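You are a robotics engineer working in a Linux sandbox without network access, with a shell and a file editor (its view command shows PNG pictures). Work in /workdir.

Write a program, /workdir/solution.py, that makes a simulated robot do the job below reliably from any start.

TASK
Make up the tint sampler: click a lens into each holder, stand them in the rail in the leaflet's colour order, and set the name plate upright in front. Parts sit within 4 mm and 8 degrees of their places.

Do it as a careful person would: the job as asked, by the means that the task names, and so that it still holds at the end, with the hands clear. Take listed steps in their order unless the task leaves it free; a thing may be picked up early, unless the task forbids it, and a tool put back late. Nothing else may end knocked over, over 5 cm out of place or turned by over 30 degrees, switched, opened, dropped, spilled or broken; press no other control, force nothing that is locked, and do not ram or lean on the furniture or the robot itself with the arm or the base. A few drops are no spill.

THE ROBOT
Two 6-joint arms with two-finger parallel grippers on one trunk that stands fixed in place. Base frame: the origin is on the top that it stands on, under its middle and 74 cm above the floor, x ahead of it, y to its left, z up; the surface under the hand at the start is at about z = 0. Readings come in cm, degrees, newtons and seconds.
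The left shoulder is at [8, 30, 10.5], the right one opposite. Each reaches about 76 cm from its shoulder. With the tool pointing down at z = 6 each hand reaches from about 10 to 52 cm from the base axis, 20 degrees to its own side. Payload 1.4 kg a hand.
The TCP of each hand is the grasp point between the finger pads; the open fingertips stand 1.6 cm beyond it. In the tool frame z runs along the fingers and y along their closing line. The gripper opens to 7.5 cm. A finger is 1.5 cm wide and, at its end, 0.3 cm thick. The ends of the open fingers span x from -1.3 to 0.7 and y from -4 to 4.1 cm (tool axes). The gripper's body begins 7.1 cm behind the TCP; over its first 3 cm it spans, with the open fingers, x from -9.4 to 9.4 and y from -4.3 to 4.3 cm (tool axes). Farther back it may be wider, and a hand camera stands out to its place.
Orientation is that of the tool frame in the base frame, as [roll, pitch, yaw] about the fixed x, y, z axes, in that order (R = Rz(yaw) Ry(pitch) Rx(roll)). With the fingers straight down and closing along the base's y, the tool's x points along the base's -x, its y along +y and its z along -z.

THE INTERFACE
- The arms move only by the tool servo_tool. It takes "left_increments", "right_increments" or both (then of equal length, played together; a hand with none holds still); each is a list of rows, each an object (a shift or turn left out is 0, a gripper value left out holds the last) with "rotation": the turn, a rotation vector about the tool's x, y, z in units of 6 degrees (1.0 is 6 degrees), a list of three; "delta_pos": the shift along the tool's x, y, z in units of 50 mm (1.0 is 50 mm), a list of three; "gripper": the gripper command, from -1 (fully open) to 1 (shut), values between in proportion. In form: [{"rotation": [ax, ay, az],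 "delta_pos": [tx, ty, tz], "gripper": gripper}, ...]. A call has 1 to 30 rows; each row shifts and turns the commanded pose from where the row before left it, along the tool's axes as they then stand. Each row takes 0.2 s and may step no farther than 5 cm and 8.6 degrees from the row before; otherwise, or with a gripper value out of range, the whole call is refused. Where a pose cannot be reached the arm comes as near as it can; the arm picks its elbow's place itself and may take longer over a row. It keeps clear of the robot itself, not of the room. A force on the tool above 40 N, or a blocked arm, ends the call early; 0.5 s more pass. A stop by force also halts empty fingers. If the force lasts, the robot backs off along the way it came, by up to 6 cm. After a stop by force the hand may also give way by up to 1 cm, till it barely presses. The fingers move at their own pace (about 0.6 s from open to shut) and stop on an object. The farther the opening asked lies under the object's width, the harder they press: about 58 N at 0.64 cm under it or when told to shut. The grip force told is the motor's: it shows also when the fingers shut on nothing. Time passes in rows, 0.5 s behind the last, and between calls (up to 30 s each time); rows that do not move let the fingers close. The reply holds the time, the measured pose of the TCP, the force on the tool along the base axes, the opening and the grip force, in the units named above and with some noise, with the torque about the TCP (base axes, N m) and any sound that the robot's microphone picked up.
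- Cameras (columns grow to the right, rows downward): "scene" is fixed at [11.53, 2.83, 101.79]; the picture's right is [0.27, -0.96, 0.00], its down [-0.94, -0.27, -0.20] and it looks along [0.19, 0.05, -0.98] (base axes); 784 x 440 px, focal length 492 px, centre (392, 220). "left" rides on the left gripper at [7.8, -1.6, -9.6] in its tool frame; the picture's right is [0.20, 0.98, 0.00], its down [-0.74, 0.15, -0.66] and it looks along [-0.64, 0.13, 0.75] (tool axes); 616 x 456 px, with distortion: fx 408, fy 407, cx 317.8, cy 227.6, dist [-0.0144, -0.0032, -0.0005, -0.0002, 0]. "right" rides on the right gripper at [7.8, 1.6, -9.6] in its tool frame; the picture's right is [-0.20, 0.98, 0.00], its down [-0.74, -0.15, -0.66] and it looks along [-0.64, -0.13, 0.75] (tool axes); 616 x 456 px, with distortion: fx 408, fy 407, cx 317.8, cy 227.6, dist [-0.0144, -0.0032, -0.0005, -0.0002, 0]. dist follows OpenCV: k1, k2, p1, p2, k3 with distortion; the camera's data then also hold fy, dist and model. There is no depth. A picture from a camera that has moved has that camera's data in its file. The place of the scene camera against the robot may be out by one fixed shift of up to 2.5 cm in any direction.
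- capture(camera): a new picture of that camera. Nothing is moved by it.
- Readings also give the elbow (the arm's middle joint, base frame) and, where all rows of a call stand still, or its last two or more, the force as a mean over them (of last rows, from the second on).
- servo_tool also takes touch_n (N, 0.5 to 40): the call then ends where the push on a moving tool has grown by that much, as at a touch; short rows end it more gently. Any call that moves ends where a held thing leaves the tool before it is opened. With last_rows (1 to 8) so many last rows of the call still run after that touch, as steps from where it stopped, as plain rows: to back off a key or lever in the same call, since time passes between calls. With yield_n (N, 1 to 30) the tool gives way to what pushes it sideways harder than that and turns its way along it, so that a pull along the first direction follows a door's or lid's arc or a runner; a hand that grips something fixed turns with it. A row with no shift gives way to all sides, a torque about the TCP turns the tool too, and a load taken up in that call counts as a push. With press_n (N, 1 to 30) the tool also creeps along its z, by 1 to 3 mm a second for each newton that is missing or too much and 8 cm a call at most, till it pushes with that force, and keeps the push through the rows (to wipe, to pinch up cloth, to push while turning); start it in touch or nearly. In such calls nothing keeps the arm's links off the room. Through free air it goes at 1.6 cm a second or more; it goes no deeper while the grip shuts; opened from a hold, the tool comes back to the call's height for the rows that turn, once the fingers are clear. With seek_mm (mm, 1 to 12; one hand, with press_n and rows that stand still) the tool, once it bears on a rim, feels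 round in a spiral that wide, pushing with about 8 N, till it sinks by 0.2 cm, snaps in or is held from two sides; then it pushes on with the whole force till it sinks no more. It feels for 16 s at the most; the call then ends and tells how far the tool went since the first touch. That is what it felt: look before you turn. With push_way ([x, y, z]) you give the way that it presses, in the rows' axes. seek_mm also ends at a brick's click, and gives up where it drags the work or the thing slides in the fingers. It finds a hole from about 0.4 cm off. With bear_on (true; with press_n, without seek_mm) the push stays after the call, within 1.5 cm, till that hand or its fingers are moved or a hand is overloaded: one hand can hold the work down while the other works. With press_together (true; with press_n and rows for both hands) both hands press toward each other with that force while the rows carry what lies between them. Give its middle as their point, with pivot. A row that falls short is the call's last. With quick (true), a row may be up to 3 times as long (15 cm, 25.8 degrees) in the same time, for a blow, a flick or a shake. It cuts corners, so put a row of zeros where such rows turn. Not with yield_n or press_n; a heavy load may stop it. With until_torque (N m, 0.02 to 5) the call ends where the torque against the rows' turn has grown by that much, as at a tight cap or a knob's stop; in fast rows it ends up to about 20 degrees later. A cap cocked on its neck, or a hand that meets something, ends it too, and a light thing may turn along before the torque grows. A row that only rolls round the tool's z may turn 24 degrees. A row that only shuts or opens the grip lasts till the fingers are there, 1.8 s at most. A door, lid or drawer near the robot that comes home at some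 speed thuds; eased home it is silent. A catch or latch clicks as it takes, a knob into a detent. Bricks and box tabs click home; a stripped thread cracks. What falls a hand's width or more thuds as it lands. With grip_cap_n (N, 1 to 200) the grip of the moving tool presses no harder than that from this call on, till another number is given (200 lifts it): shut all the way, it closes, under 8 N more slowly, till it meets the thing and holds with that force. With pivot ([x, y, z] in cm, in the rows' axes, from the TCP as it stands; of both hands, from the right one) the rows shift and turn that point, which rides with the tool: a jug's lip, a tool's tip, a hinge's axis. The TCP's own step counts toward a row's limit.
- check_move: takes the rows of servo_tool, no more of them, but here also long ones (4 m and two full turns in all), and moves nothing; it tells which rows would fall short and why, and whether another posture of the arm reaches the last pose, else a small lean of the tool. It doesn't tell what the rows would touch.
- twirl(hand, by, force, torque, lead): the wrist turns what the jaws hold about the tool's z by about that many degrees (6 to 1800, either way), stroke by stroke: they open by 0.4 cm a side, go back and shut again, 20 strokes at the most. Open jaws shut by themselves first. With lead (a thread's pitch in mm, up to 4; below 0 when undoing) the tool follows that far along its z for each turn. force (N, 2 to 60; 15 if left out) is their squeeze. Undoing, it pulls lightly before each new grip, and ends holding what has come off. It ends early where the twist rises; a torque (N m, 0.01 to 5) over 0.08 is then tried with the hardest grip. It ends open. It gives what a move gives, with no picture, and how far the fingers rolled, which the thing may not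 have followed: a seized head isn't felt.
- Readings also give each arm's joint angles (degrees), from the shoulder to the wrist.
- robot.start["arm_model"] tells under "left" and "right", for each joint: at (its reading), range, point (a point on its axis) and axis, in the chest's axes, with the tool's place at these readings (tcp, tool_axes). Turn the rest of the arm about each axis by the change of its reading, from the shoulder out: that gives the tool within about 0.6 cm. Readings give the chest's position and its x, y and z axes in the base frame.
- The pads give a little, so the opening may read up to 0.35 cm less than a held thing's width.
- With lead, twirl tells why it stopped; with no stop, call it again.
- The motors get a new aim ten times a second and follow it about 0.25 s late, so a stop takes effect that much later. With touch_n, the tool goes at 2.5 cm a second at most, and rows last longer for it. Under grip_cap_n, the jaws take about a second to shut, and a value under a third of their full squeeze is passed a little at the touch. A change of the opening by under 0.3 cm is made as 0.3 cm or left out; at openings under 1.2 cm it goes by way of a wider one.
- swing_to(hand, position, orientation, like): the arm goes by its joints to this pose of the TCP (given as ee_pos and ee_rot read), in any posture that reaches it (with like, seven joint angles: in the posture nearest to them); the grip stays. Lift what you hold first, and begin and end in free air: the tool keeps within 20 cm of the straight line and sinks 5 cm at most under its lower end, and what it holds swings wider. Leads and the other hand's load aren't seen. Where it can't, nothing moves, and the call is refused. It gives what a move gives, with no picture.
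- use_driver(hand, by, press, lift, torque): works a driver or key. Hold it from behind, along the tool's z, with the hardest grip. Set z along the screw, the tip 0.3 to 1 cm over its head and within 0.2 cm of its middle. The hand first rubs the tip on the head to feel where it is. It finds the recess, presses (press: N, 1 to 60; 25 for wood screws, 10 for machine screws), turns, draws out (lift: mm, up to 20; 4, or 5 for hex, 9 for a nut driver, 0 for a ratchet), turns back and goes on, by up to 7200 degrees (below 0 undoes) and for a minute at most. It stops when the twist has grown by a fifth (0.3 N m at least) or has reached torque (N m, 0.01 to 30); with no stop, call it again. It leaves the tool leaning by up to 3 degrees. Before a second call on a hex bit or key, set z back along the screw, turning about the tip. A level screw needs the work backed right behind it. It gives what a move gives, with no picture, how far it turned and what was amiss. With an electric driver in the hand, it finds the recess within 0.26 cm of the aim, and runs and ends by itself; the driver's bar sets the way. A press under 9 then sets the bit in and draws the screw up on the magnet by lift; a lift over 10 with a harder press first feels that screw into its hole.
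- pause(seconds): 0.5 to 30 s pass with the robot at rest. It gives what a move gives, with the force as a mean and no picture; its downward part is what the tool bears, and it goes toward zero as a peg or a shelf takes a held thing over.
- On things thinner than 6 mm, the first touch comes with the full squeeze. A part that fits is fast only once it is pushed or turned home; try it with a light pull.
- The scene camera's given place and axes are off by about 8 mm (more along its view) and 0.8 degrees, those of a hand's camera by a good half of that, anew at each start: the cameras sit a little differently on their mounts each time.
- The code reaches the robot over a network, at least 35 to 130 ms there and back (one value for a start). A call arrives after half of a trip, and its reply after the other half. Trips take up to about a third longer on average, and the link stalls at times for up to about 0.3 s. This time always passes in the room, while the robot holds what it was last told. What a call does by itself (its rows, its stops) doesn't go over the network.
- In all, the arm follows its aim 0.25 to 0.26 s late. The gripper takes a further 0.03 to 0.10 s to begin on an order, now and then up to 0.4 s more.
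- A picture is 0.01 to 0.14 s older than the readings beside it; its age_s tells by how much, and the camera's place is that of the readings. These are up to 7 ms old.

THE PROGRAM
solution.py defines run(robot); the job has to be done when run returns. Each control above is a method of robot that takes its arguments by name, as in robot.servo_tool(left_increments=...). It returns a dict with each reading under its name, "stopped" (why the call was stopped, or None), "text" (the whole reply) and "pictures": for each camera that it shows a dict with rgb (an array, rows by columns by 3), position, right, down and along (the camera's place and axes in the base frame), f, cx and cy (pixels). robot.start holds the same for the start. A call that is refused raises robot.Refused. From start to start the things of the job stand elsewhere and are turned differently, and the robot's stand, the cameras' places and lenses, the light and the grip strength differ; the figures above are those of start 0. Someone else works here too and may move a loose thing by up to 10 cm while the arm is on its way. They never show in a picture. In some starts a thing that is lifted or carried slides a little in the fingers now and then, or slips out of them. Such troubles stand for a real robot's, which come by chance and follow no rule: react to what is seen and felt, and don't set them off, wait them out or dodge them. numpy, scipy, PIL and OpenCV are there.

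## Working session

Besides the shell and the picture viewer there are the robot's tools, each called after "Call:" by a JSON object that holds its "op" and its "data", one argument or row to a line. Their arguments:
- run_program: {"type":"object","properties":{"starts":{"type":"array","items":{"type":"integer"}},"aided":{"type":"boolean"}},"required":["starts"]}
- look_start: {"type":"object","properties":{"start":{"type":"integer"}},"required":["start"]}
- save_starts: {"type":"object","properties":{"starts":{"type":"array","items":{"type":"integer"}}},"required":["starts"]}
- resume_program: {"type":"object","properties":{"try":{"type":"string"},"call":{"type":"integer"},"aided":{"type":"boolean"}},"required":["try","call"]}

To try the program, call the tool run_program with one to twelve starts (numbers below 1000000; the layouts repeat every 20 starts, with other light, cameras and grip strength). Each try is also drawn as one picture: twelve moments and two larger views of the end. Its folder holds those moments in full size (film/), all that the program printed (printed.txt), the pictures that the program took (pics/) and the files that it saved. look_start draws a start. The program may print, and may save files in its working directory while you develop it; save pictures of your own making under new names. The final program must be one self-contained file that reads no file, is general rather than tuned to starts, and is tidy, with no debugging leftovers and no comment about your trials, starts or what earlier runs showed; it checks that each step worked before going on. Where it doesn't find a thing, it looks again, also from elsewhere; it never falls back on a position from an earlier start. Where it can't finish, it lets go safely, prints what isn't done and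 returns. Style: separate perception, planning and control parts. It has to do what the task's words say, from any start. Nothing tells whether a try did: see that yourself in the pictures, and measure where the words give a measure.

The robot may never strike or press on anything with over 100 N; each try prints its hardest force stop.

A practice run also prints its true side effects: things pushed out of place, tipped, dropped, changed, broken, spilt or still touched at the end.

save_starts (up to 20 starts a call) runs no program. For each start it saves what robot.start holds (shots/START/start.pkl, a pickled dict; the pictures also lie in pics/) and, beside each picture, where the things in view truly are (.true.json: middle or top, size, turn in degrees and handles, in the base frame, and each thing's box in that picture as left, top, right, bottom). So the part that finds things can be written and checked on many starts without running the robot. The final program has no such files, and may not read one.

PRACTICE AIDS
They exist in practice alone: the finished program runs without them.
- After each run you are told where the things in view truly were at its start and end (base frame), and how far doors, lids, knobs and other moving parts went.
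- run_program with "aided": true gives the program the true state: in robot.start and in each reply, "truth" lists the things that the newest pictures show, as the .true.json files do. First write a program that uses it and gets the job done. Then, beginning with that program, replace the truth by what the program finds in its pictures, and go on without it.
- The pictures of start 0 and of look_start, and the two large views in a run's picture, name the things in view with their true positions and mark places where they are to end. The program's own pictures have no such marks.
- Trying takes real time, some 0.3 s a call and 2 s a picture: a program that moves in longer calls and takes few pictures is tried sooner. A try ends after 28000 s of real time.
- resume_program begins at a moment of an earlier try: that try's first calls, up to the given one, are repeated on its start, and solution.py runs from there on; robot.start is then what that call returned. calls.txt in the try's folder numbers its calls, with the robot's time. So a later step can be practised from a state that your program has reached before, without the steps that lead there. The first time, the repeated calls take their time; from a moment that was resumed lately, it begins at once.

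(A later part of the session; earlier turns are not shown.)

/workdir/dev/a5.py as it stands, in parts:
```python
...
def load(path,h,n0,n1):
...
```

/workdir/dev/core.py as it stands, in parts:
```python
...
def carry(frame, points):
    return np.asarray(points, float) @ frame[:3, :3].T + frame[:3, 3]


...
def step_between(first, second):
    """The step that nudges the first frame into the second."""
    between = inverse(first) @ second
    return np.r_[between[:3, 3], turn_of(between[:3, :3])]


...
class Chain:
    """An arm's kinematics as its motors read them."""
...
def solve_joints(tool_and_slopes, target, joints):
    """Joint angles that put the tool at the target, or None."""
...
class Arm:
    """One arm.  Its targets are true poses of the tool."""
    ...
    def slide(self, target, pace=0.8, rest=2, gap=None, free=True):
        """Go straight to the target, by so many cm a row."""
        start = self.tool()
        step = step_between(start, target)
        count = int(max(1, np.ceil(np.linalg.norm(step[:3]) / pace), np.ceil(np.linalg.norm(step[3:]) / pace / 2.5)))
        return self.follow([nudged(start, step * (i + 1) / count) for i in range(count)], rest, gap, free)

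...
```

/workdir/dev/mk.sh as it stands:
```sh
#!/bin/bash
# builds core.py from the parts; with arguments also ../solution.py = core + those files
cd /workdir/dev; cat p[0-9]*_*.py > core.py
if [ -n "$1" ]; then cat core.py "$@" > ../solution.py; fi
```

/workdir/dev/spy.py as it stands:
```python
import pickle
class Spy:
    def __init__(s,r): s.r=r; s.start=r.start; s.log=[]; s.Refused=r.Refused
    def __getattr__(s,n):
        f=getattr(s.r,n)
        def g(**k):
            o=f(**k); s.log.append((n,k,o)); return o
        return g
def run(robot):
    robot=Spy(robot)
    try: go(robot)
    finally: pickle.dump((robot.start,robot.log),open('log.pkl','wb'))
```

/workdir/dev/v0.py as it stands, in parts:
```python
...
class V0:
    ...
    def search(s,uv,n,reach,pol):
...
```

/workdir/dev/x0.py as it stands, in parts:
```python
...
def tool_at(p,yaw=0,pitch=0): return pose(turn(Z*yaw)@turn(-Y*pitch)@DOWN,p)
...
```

View /workdir/dev/m1.png

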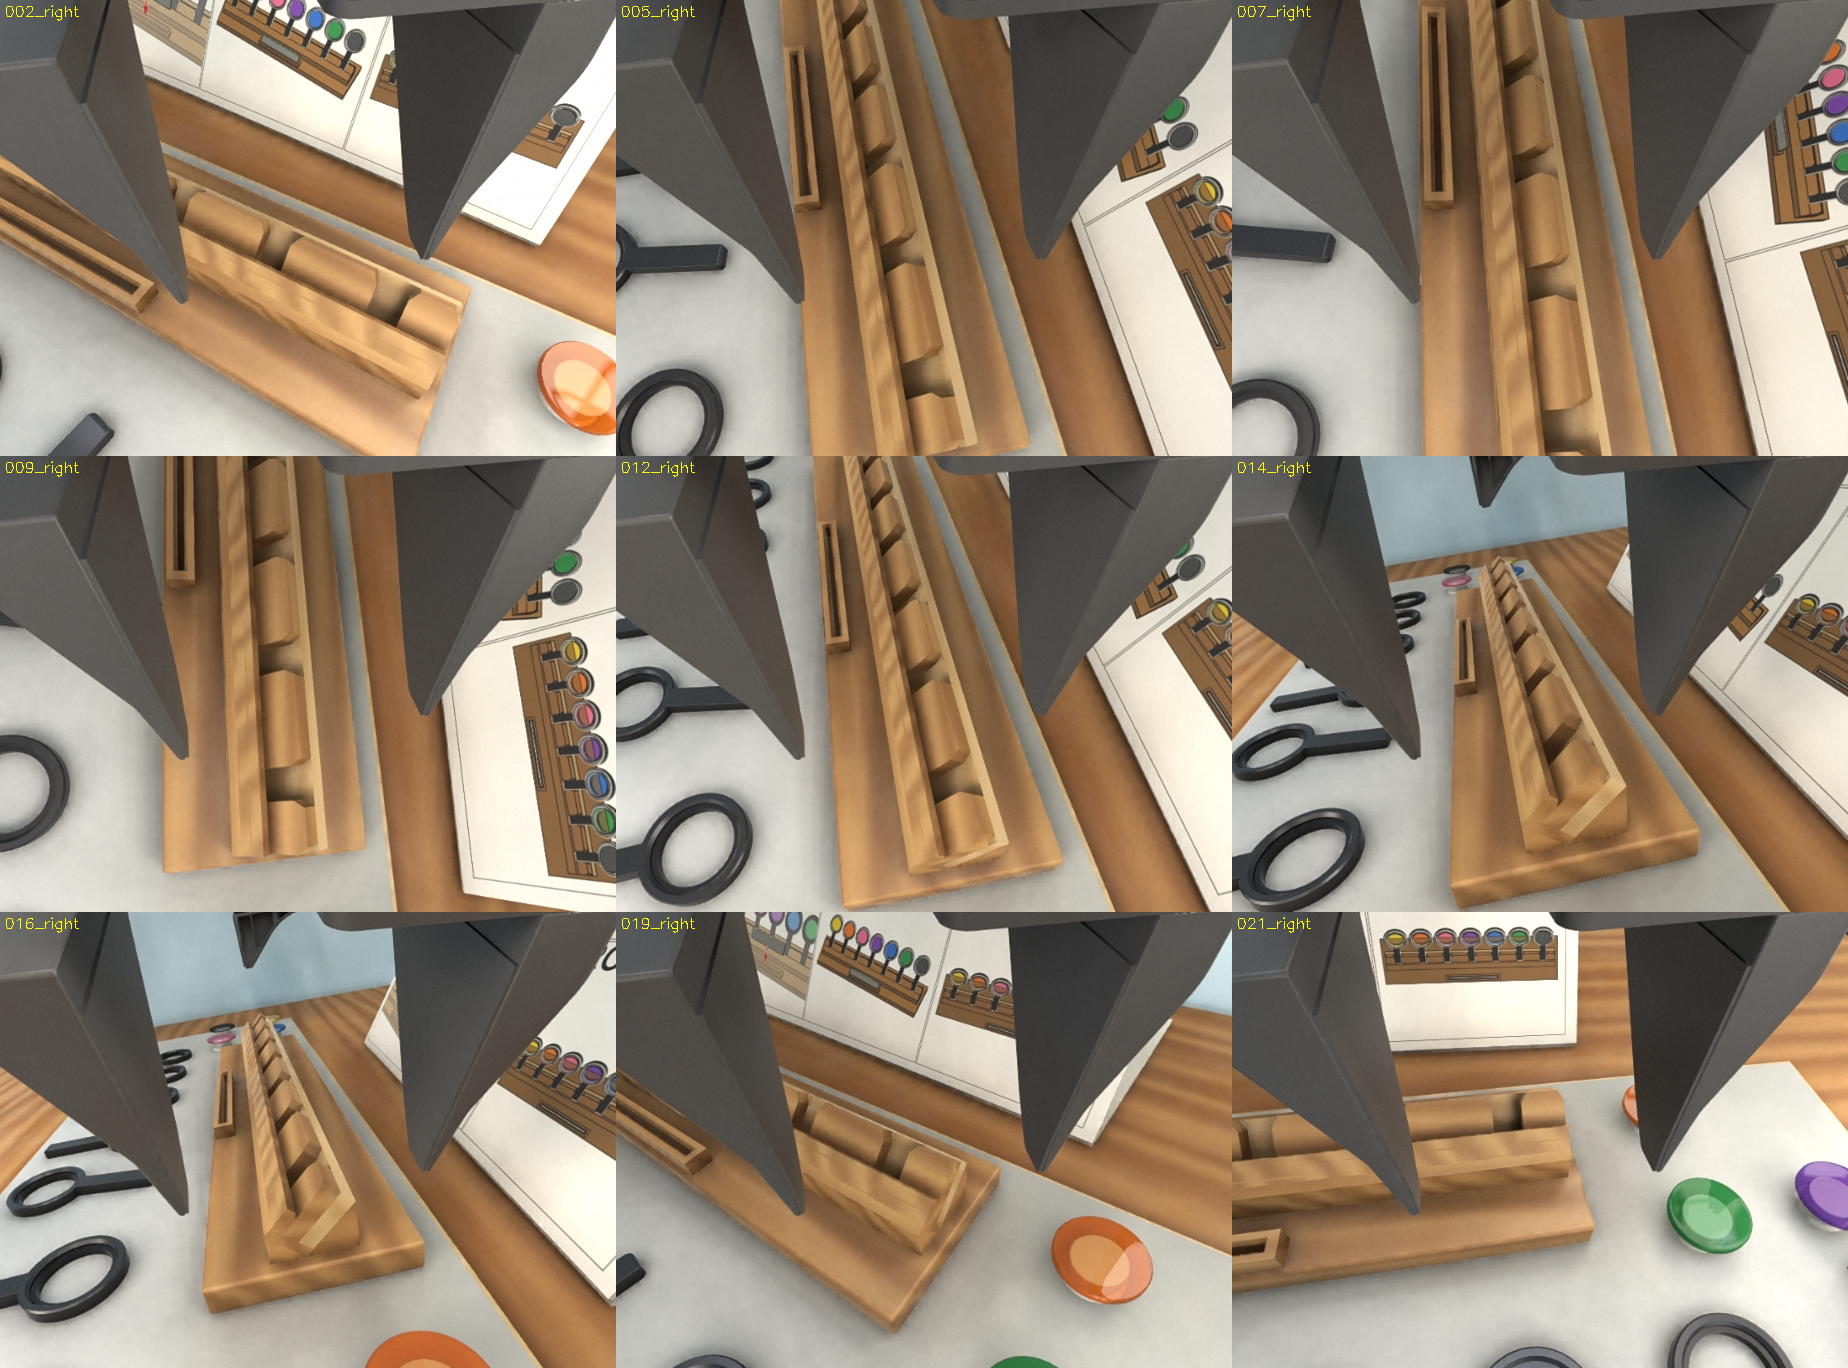

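```bash
cd /workdir/dev && cat > e6.py <<'E'
def go(robot):
    a=Arm(robot,'right'); print(a.chain.limits,a.chain.points,a.chain.home)
    a.slide(tool_at((32,-30,9)),2.5); sh=a.chain.shoulder; first=True
    for z in (2.4,4,6.5,9,13,17):
        for pitch,yaw in ((-20,0),(-10,0),(0,0),(10,0),(20,0),(35,0),(50,0),(0,30),(0,60),(0,90),(0,-30),(0,-60),(0,-90)):
            rs=np.arange(36,7,-1.0); rows=[]; cur=a.command
            for r in rs:
                T=tool_at((sh[0]+r,sh[1],z),yaw,pitch); s=step_between(cur,T); cur=T
                rows.append({'delta_pos':(s[:3]/5).tolist(),'rotation':(s[3:]/6).tolist()})
            rep=robot.check_move(right_increments=rows)
            if first: print(rep['text']); first=False
E
./mk.sh spy.py x0.py e6.py
```

```text
(no output)
```

Call:
{"op": "run_program", "data": {
  "starts": [0]
}}

```text
start 0: the program ran to its end; ended at 9 s after 79 calls; force stops 0; side effects: none; picture: runs/012_start0/film.png
truly, at the start (base frame, cm): black lens holder middle [28.7, 32.1, 1.3], turned -87.0 degrees; black lens holder middle [28.7, 24.0, 1.3], turned -94.0 degrees; black lens holder middle [28.7, 15.3, 1.3], turned -88.0 degrees; black lens holder middle [28.7, 7.0, 1.3], turned -90.0 degrees; black lens holder middle [28.7, -1.3, 1.3], turned -93.0 degrees; black lens holder middle [28.7, -10.0, 1.3], turned -86.0 degrees; black lens holder middle [28.7, -18.1, 1.3], turned -92.0 degrees; cream name plate middle [28.5, -27.5, 2.6], turned 0.0 degrees; yellow lens middle [46.0, 41.5, 2.3], turned -90.0 degrees; orange lens middle [46.0, -20.0, 2.3], turned -90.0 degrees; pink lens middle [38.5, 34.0, 2.3], turned -90.0 degrees; purple lens middle [38.5, -27.5, 2.3], turned -90.0 degrees; blue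 lens middle [46.0, 34.0, 2.3], turned -90.0 degrees; green lens middle [38.5, -20.0, 2.3], turned -90.0 degrees; grey lens middle [38.5, 41.5, 2.3], turned -90.0 degrees; oak sample stand middle [43.5, 7.0, 3.5], turned -90.0 degrees
truly, at the end (base frame, cm): black lens holder middle [28.7, 32.1, 1.3], turned -87.0 degrees; black lens holder middle [28.7, 24.0, 1.3], turned -94.0 degrees; black lens holder middle [28.7, 15.3, 1.3], turned -88.0 degrees; black lens holder middle [28.7, 7.0, 1.3], turned -90.0 degrees; black lens holder middle [28.7, -1.3, 1.3], turned -93.0 degrees; black lens holder middle [28.7, -10.0, 1.3], turned -86.0 degrees; black lens holder middle [28.7, -18.1, 1.3], turned -92.0 degrees; cream name plate middle [28.5, -27.5, 2.6], turned 0.0 degrees; yellow lens middle [46.0, 41.5, 2.3], turned -90.0 degrees; orange lens middle [46.0, -20.0, 2.3], turned -90.0 degrees; pink lens middle [38.5, 34.0, 2.3], turned -90.0 degrees; purple lens middle [38.5, -27.5, 2.3], turned -90.0 degrees; blue lens middle [46.0, 34.0, 2.3], turned -90.0 degrees; green lens middle [38.5, -20.0, 2.3], turned -90.0 degrees; grey lens middle [38.5, 41.5, 2.3], turned -90.0 degrees; oak sample stand middle [43.5, 7.0, 3.5], turned -90.0 degrees
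[[-148.  173.]
 [ -88.  118.]
 [   2.  175.]
 [ -88.   88.]
 [   2.  178.]
 [-118.  118.]] [[  6.   -30.02   6.4 ]
 [  8.   -30.    10.49]
 [ 19.33 -29.88  34.34]
 [ 44.46 -29.61  36.43]
 [ 48.34 -29.57  28.99]
 [ 44.35 -29.58  25.5 ]] [ 0.6  25.41 73.6  81.57 89.38  0.88]
right hand would fall short: row 1, 26, 27, 28, 29 (row 1: joint 4 at its end (1 is at the shoulder); short by 0.5 cm and 1.0 degrees; no clear posture reaches the last pose from here; it does with the tool turned by [-28.0, 0.0, 10.0] degrees about the base axes)
```

```bash
cd /workdir/dev && cat > k5.py <<'E'
exec(open('core.py').read()); exec(open('x0.py').read())
import pickle,re
st,log=pickle.load(open('../runs/012_start0/log.pkl','rb')); ch=Chain(st,'right'); sh=ch.shoulder
L=[r for n,k,r in log if n=='check_move']; i=0
for z in (2.4,4,6.5,9,13,17):
    for pitch,yaw in ((-20,0),(-10,0),(0,0),(10,0),(20,0),(35,0),(50,0),(0,30),(0,60),(0,90),(0,-30),(0,-60),(0,-90)):
        t=L[i]['text']; i+=1; rs=np.arange(36,7,-1.0)
        m=re.search(r'row ([\d, ]+) \((.*?);',t); bad=[int(x) for x in m.group(1).split(',')] if m else []
        near=[b for b in bad if b>10]; 
        if near:
            r=rs[near[0]-1]+1; T=tool_at((sh[0]+r,sh[1],z),yaw,pitch); q=solve_joints(ch.tool_and_slopes,T,ch.home)
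            print(z,pitch,yaw,'last ok r',r,'far bad',[rs[b-1] for b in bad if b<=10][-1:],'cam',carry(T,(7.8,1.6,-9.6))-sh,q,m.group(2)[:50])
        else: print(z,pitch,yaw,'all ok',bad)
E
python3 k5.py
```

```text
2.4 -20 0 last ok r 12.0 far bad [np.float64(36.0)] cam [ 7.95  1.6  14.09] [  0.     2.14 133.73  64.13  90.     0.01] row 1: joint 4 at its end (1 is at the shoulder)
2.4 -10 0 last ok r 14.0 far bad [] cam [ 7.99  1.6  13.21] [  0.    -4.19 135.15  59.04  90.     0.01] row 24: the arm would meet the robot's body
2.4 0 0 last ok r 16.0 far bad [] cam [ 8.2  1.6 12. ] [  0.   -10.34 137.56  52.78  90.     0.01] row 22: the arm would meet the robot's body
2.4 10 0 last ok r 19.0 far bad [] cam [ 9.65  1.6  10.5 ] [  0.   -13.76 139.19  44.57  90.     0.01] row 19: the arm would meet the robot's body
2.4 20 0 last ok r 20.0 far bad [] cam [9.39 1.6  8.75] [  0.   -21.84 145.35  36.5   90.     0.01] row 18: the arm would meet the robot's body
2.4 35 0 last ok r 21.0 far bad [] cam [9.1  1.6  5.79] [  0.   -35.37 156.24  24.13  90.     0.01] row 17: the arm would meet the robot's body
2.4 50 0 last ok r 20.0 far bad [] cam [7.63 1.6  2.6 ] [  0.01 -59.01 169.32  19.69  90.01   0.01] row 18: the arm would meet the robot's body
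2.4 0 30 last ok r 16.0 far bad [] cam [ 8.45 -2.51 12.  ] [  6.34 -11.47 138.45  53.02  90.   -23.66] row 22: the arm would meet the robot's body
2.4 0 60 last ok r 12.0 far bad [] cam [ 6.71 -5.95 12.  ] [ 15.01 -25.17 147.34  57.84  90.   -44.98] row 26: the arm would meet the robot's body
2.4 0 90 last ok r 13.0 far bad [] cam [11.4 -7.8 12. ] [ 18.69 -28.   148.77  59.23  90.   -71.31] row 25: the arm would meet the robot's body
2.4 0 -30 last ok r 9.0 far bad [] cam [ 3.05  5.29 12.  ] [ -9.73 -30.16 149.79  60.37  90.    20.27] row 29: the arm would meet the robot's body
2.4 0 -60 last ok r 12.0 far bad [] cam [ 9.49  7.55 12.  ] [-15.01 -25.17 147.34  57.83  90.    45.  ] row 26: the arm would meet the robot's body
2.4 0 -90 last ok r 13.0 far bad [] cam [14.6  7.8 12. ] [-18.68 -27.99 148.77  59.22  90.    71.33] row 25: the arm would meet the robot's body
4 -20 0 last ok r 12.0 far bad [np.float64(35.0)] cam [ 7.95  1.6  15.69] [  0.     0.15 131.56  68.29  90.     0.01] row 1: joint 4 at its end (1 is at the shoulder)
4 -10 0 last ok r 14.0 far bad [] cam [ 7.99  1.6  14.81] [  0.    -5.9  132.67  63.23  90.     0.01] row 24: the arm would meet the robot's body
4 0 0 last ok r 16.0 far bad [] cam [ 8.2  1.6 13.6] [  0.   -11.84 134.83  57.01  90.     0.01] row 22: the arm would meet the robot's body
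4 10 0 last ok r 18.0 far bad [] cam [ 8.65  1.6  12.1 ] [  0.   -17.65 138.06  49.58  90.     0.01] row 20: the arm would meet the robot's body
4 20 0 last ok r 20.0 far bad [] cam [ 9.39  1.6  10.35] [  0.   -23.21 142.33  40.89  90.     0.01] row 18: the arm would meet the robot's body
4 35 0 last ok r 21.0 far bad [] cam [9.1  1.6  7.39] [  0.01 -36.77 152.99  28.78  90.     0.01] row 17: the arm would meet the robot's body
4 50 0 last ok r 20.0 far bad [] cam [7.63 1.6  4.2 ] [  0.01 -59.62 165.73  23.88  90.01   0.01] row 18: the arm would meet the robot's body
4 0 30 last ok r 15.0 far bad [] cam [ 7.45 -2.51 13.6 ] [  6.67 -15.39 137.46  57.93  90.   -23.33] row 23: the arm would meet the robot's body
4 0 60 last ok r 13.0 far bad [] cam [ 7.71 -5.95 13.6 ] [ 14.07 -23.83 142.81  61.03  90.   -45.93] row 25: the arm would meet the robot's body
4 0 90 last ok r 13.0 far bad [] cam [11.4 -7.8 13.6] [ 18.69 -29.22 145.6   63.62  90.   -71.31] row 25: the arm would meet the robot's body
4 0 -30 last ok r 9.0 far bad [] cam [ 3.05  5.29 13.6 ] [ -9.73 -31.3  146.56  64.74  90.    20.27] row 29: the arm would meet the robot's body
4 0 -60 last ok r 12.0 far bad [] cam [ 9.49  7.55 13.6 ] [-15.01 -26.47 144.23  62.24  90.    45.  ] row 26: the arm would meet the robot's body
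4 0 -90 last ok r 13.0 far bad [] cam [14.6  7.8 13.6] [-18.68 -29.21 145.6   63.62  90.    71.32] row 25: the arm would meet the robot's body
6.5 -20 0 last ok r 10.0 far bad [np.float64(32.0)] cam [ 5.95  1.6  18.19] [  0.    -6.87 131.86  75.01  90.     0.01] row 1: joint 4 at its end (1 is at the shoulder)
6.5 -10 0 last ok r 12.0 far bad [] cam [ 5.99  1.6  17.31] [  0.   -12.62 132.16  70.46  90.     0.01] row 26: the arm would meet the robot's body
6.5 0 0 last ok r 14.0 far bad [] cam [ 6.2  1.6 16.1] [  0.   -18.36 133.62  64.75  90.     0.01] row 24: the arm would meet the robot's body
6.5 10 0 last ok r 17.0 far bad [] cam [ 7.65  1.6  14.6 ] [  0.   -21.61 134.76  56.85  90.     0.01] row 21: the arm would meet the robot's body
6.5 20 0 last ok r 19.0 far bad [] cam [ 8.39  1.6  12.85] [  0.   -27.22 138.71  48.51  90.     0.01] row 19: the arm would meet the robot's body
6.5 35 0 last ok r 22.0 far bad [] cam [10.1   1.6   9.89] [  0.   -35.07 146.58  33.49  90.     0.01] row 16: the arm would meet the robot's body
6.5 50 0 last ok r 22.0 far bad [] cam [9.63 1.6  6.7 ] [  0.01 -51.81 158.99  22.82  90.     0.01] row 16: the arm would meet the robot's body
6.5 0 30 last ok r 14.0 far bad [] cam [ 6.45 -2.51 16.1 ] [  7.04 -19.48 134.35  65.13  90.   -22.95] row 24: the arm would meet the robot's body
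6.5 0 60 last ok r 12.0 far bad [] cam [ 6.71 -5.95 16.1 ] [ 15.01 -27.76 139.11  68.65  90.   -44.98] row 26: the arm would meet the robot's body
6.5 0 90 last ok r 13.0 far bad [] cam [11.4 -7.8 16.1] [ 18.69 -30.36 140.38  69.99  90.   -71.31] row 25: the arm would meet the robot's body
6.5 0 -30 last ok r 9.0 far bad [] cam [ 3.05  5.29 16.1 ] [ -9.73 -32.33 141.27  71.06  90.    20.27] row 29: the arm would meet the robot's body
6.5 0 -60 last ok r 12.0 far bad [] cam [ 9.49  7.55 16.1 ] [-15.01 -27.76 139.11  68.65  90.    45.  ] row 26: the arm would meet the robot's body
6.5 0 -90 last ok r 13.0 far bad [] cam [14.6  7.8 16.1] [-18.68 -30.36 140.38  69.98  90.    71.32] row 25: the arm would meet the robot's body
9 -20 0 last ok r 9.0 far bad [np.float64(28.0)] cam [ 4.95  1.6  20.69] [  0.   -11.06 129.36  81.7   90.     0.01] row 1: joint 4 at its end (1 is at the shoulder)
9 -10 0 last ok r 10.0 far bad [np.float64(36.0)] cam [ 3.99  1.6  19.81] [  0.   -18.68 130.67  78.02  90.     0.01] row 1: joint 4 at its end (1 is at the shoulder)
9 0 0 last ok r 12.0 far bad [] cam [ 4.2  1.6 18.6] [  0.   -24.08 131.41  72.67  90.     0.01] row 26: the arm would meet the robot's body
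9 10 0 last ok r 14.0 far bad [] cam [ 4.65  1.6  17.1 ] [  0.   -29.65 133.44  66.21  90.     0.01] row 24: the arm would meet the robot's body
9 20 0 last ok r 17.0 far bad [] cam [ 6.39  1.6  15.35] [  0.   -32.8  135.66  57.14  90.     0.01] row 21: the arm would meet the robot's body
9 35 0 last ok r 21.0 far bad [] cam [ 9.1   1.6  12.39] [  0.   -38.4  142.12  41.28  90.     0.01] row 17: the arm would meet the robot's body
9 50 0 last ok r 22.0 far bad [] cam [9.63 1.6  9.2 ] [  0.01 -51.9  153.33  28.57  90.     0.01] row 16: the arm would meet the robot's body
9 0 30 last ok r 10.0 far bad [] cam [ 2.45 -2.51 18.6 ] [  9.05 -30.09 134.56  75.53  90.   -20.94] row 28: the arm would meet the robot's body
9 0 60 last ok r 11.0 far bad [] cam [ 5.71 -5.95 18.6 ] [ 16.1  -30.71 134.85  75.86  90.   -43.9 ] row 27: the arm would meet the robot's body
9 0 90 last ok r 12.0 far bad [] cam [10.4 -7.8 18.6] [ 20.13 -33.14 135.94  77.21  90.   -69.87] row 26: the arm would meet the robot's body
9 0 -30 last ok r 9.0 far bad [] cam [ 3.05  5.29 18.6 ] [ -9.73 -32.59 135.7   76.9   90.    20.27] row 29: the arm would meet the robot's body
9 0 -60 last ok r 11.0 far bad [] cam [ 8.49  7.55 18.6 ] [-16.09 -30.7  134.85  75.86  90.    43.92] row 27: the arm would meet the robot's body
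9 0 -90 last ok r 12.0 far bad [] cam [13.6  7.8 18.6] [-20.12 -33.14 135.93  77.21  90.    69.89] row 26: the arm would meet the robot's body
13 -20 0 last ok r 27.0 far bad [np.float64(27.0)] cam [22.95  1.6  24.69] [ 0.   27.35 76.12 96.53 90.    0.01] row 1: joint 4 at its end (1 is at the shoulder)
13 -10 0 last ok r 10.0 far bad [np.float64(29.0)] cam [ 3.99  1.6  23.81] [  0.   -19.27 121.94  87.33  90.     0.01] row 1: joint 4 at its end (1 is at the shoulder)
13 0 0 all ok []
13 10 0 all ok []
13 20 0 last ok r 11.0 far bad [] cam [ 0.39  1.6  19.35] [  0.01 -45.83 130.64  75.19  90.     0.01] row 27: the arm would meet the robot's body
13 35 0 last ok r 17.0 far bad [] cam [ 5.1   1.6  16.39] [  0.01 -47.44 135.44  57.01  90.     0.01] row 21: the arm would meet the robot's body
13 50 0 last ok r 22.0 far bad [] cam [ 9.63  1.6  13.2 ] [  0.01 -50.54 143.93  36.61  90.     0.01] row 16: the arm would meet the robot's body
13 0 30 last ok r 9.0 far bad [] cam [ 1.45 -2.51 22.6 ] [  9.74 -31.75 126.19  85.55  90.   -20.25] row 29: the arm would meet the robot's body
13 0 60 last ok r 11.0 far bad [] cam [ 5.71 -5.95 22.6 ] [ 16.1  -30.03 125.41  84.62  90.   -43.9 ] row 27: the arm would meet the robot's body
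13 0 90 last ok r 11.0 far bad [] cam [ 9.4 -7.8 22.6] [ 21.79 -34.41 127.31  87.1   90.   -68.21] row 27: joint 4 at its end (1 is at the shoulder)
13 0 -30 last ok r 9.0 far bad [] cam [ 3.05  5.29 22.6 ] [ -9.73 -31.74 126.19  85.55  90.    20.27] row 29: the arm would meet the robot's body
13 0 -60 last ok r 11.0 far bad [] cam [ 8.49  7.55 22.6 ] [-16.09 -30.03 125.41  84.62  90.    43.92] row 27: the arm would meet the robot's body
13 0 -90 last ok r 11.0 far bad [] cam [12.6  7.8 22.6] [-21.78 -34.41 127.31  87.1   90.    68.22] row 27: the arm would meet the robot's body
17 -20 0 last ok r 27.0 far bad [np.float64(27.0)] cam [22.95  1.6  28.69] [  0.    28.26  65.62 106.12  90.     0.01] row 1: joint 4 at its end (1 is at the shoulder)
17 -10 0 last ok r 27.0 far bad [np.float64(27.0)] cam [20.99  1.6  27.81] [ 0.   19.2  74.35 96.45 90.    0.01] row 1: joint 4 at its end (1 is at the shoulder)
17 0 0 last ok r 15.0 far bad [np.float64(31.0)] cam [ 7.2  1.6 26.6] [  0.   -16.03 107.99  88.04  90.     0.01] row 1: joint 4 at its end (1 is at the shoulder)
17 10 0 last ok r 10.0 far bad [] cam [ 0.65  1.6  25.1 ] [  0.01 -35.29 117.21  88.08  90.     0.01] row 28: joint 4 at its end (1 is at the shoulder)
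17 20 0 all ok []
17 35 0 all ok []
17 50 0 last ok r 15.0 far bad [] cam [ 2.63  1.6  17.2 ] [  0.02 -63.98 134.74  59.25  90.01   0.02] row 23: the arm would meet the robot's body
17 0 30 last ok r 16.0 far bad [np.float64(32.0)] cam [ 8.45 -2.51 26.6 ] [  6.34 -14.89 107.18  87.72  90.   -23.66] row 1: joint 4 at its end (1 is at the shoulder)
17 0 60 last ok r 17.0 far bad [np.float64(33.0)] cam [11.71 -5.95 26.6 ] [ 11.22 -15.65 107.72  87.93  90.   -48.78] row 1: joint 4 at its end (1 is at the shoulder)
17 0 90 last ok r 19.0 far bad [np.float64(35.0)] cam [17.4 -7.8 26.6] [ 13.03 -15.8  107.83  87.98  90.   -76.97] row 1: joint 4 at its end (1 is at the shoulder)
17 0 -30 last ok r 16.0 far bad [np.float64(32.0)] cam [10.05  5.29 26.6 ] [ -6.33 -14.89 107.18  87.72  90.    23.68] row 1: joint 4 at its end (1 is at the shoulder)
17 0 -60 last ok r 17.0 far bad [np.float64(33.0)] cam [14.49  7.55 26.6 ] [-11.21 -15.65 107.72  87.93  90.    48.79] row 1: joint 4 at its end (1 is at the shoulder)
17 0 -90 last ok r 19.0 far bad [np.float64(35.0)] cam [20.6  7.8 26.6] [-13.03 -15.8  107.83  87.97  90.    76.98] row 1: joint 4 at its end (1 is at the shoulder)
```

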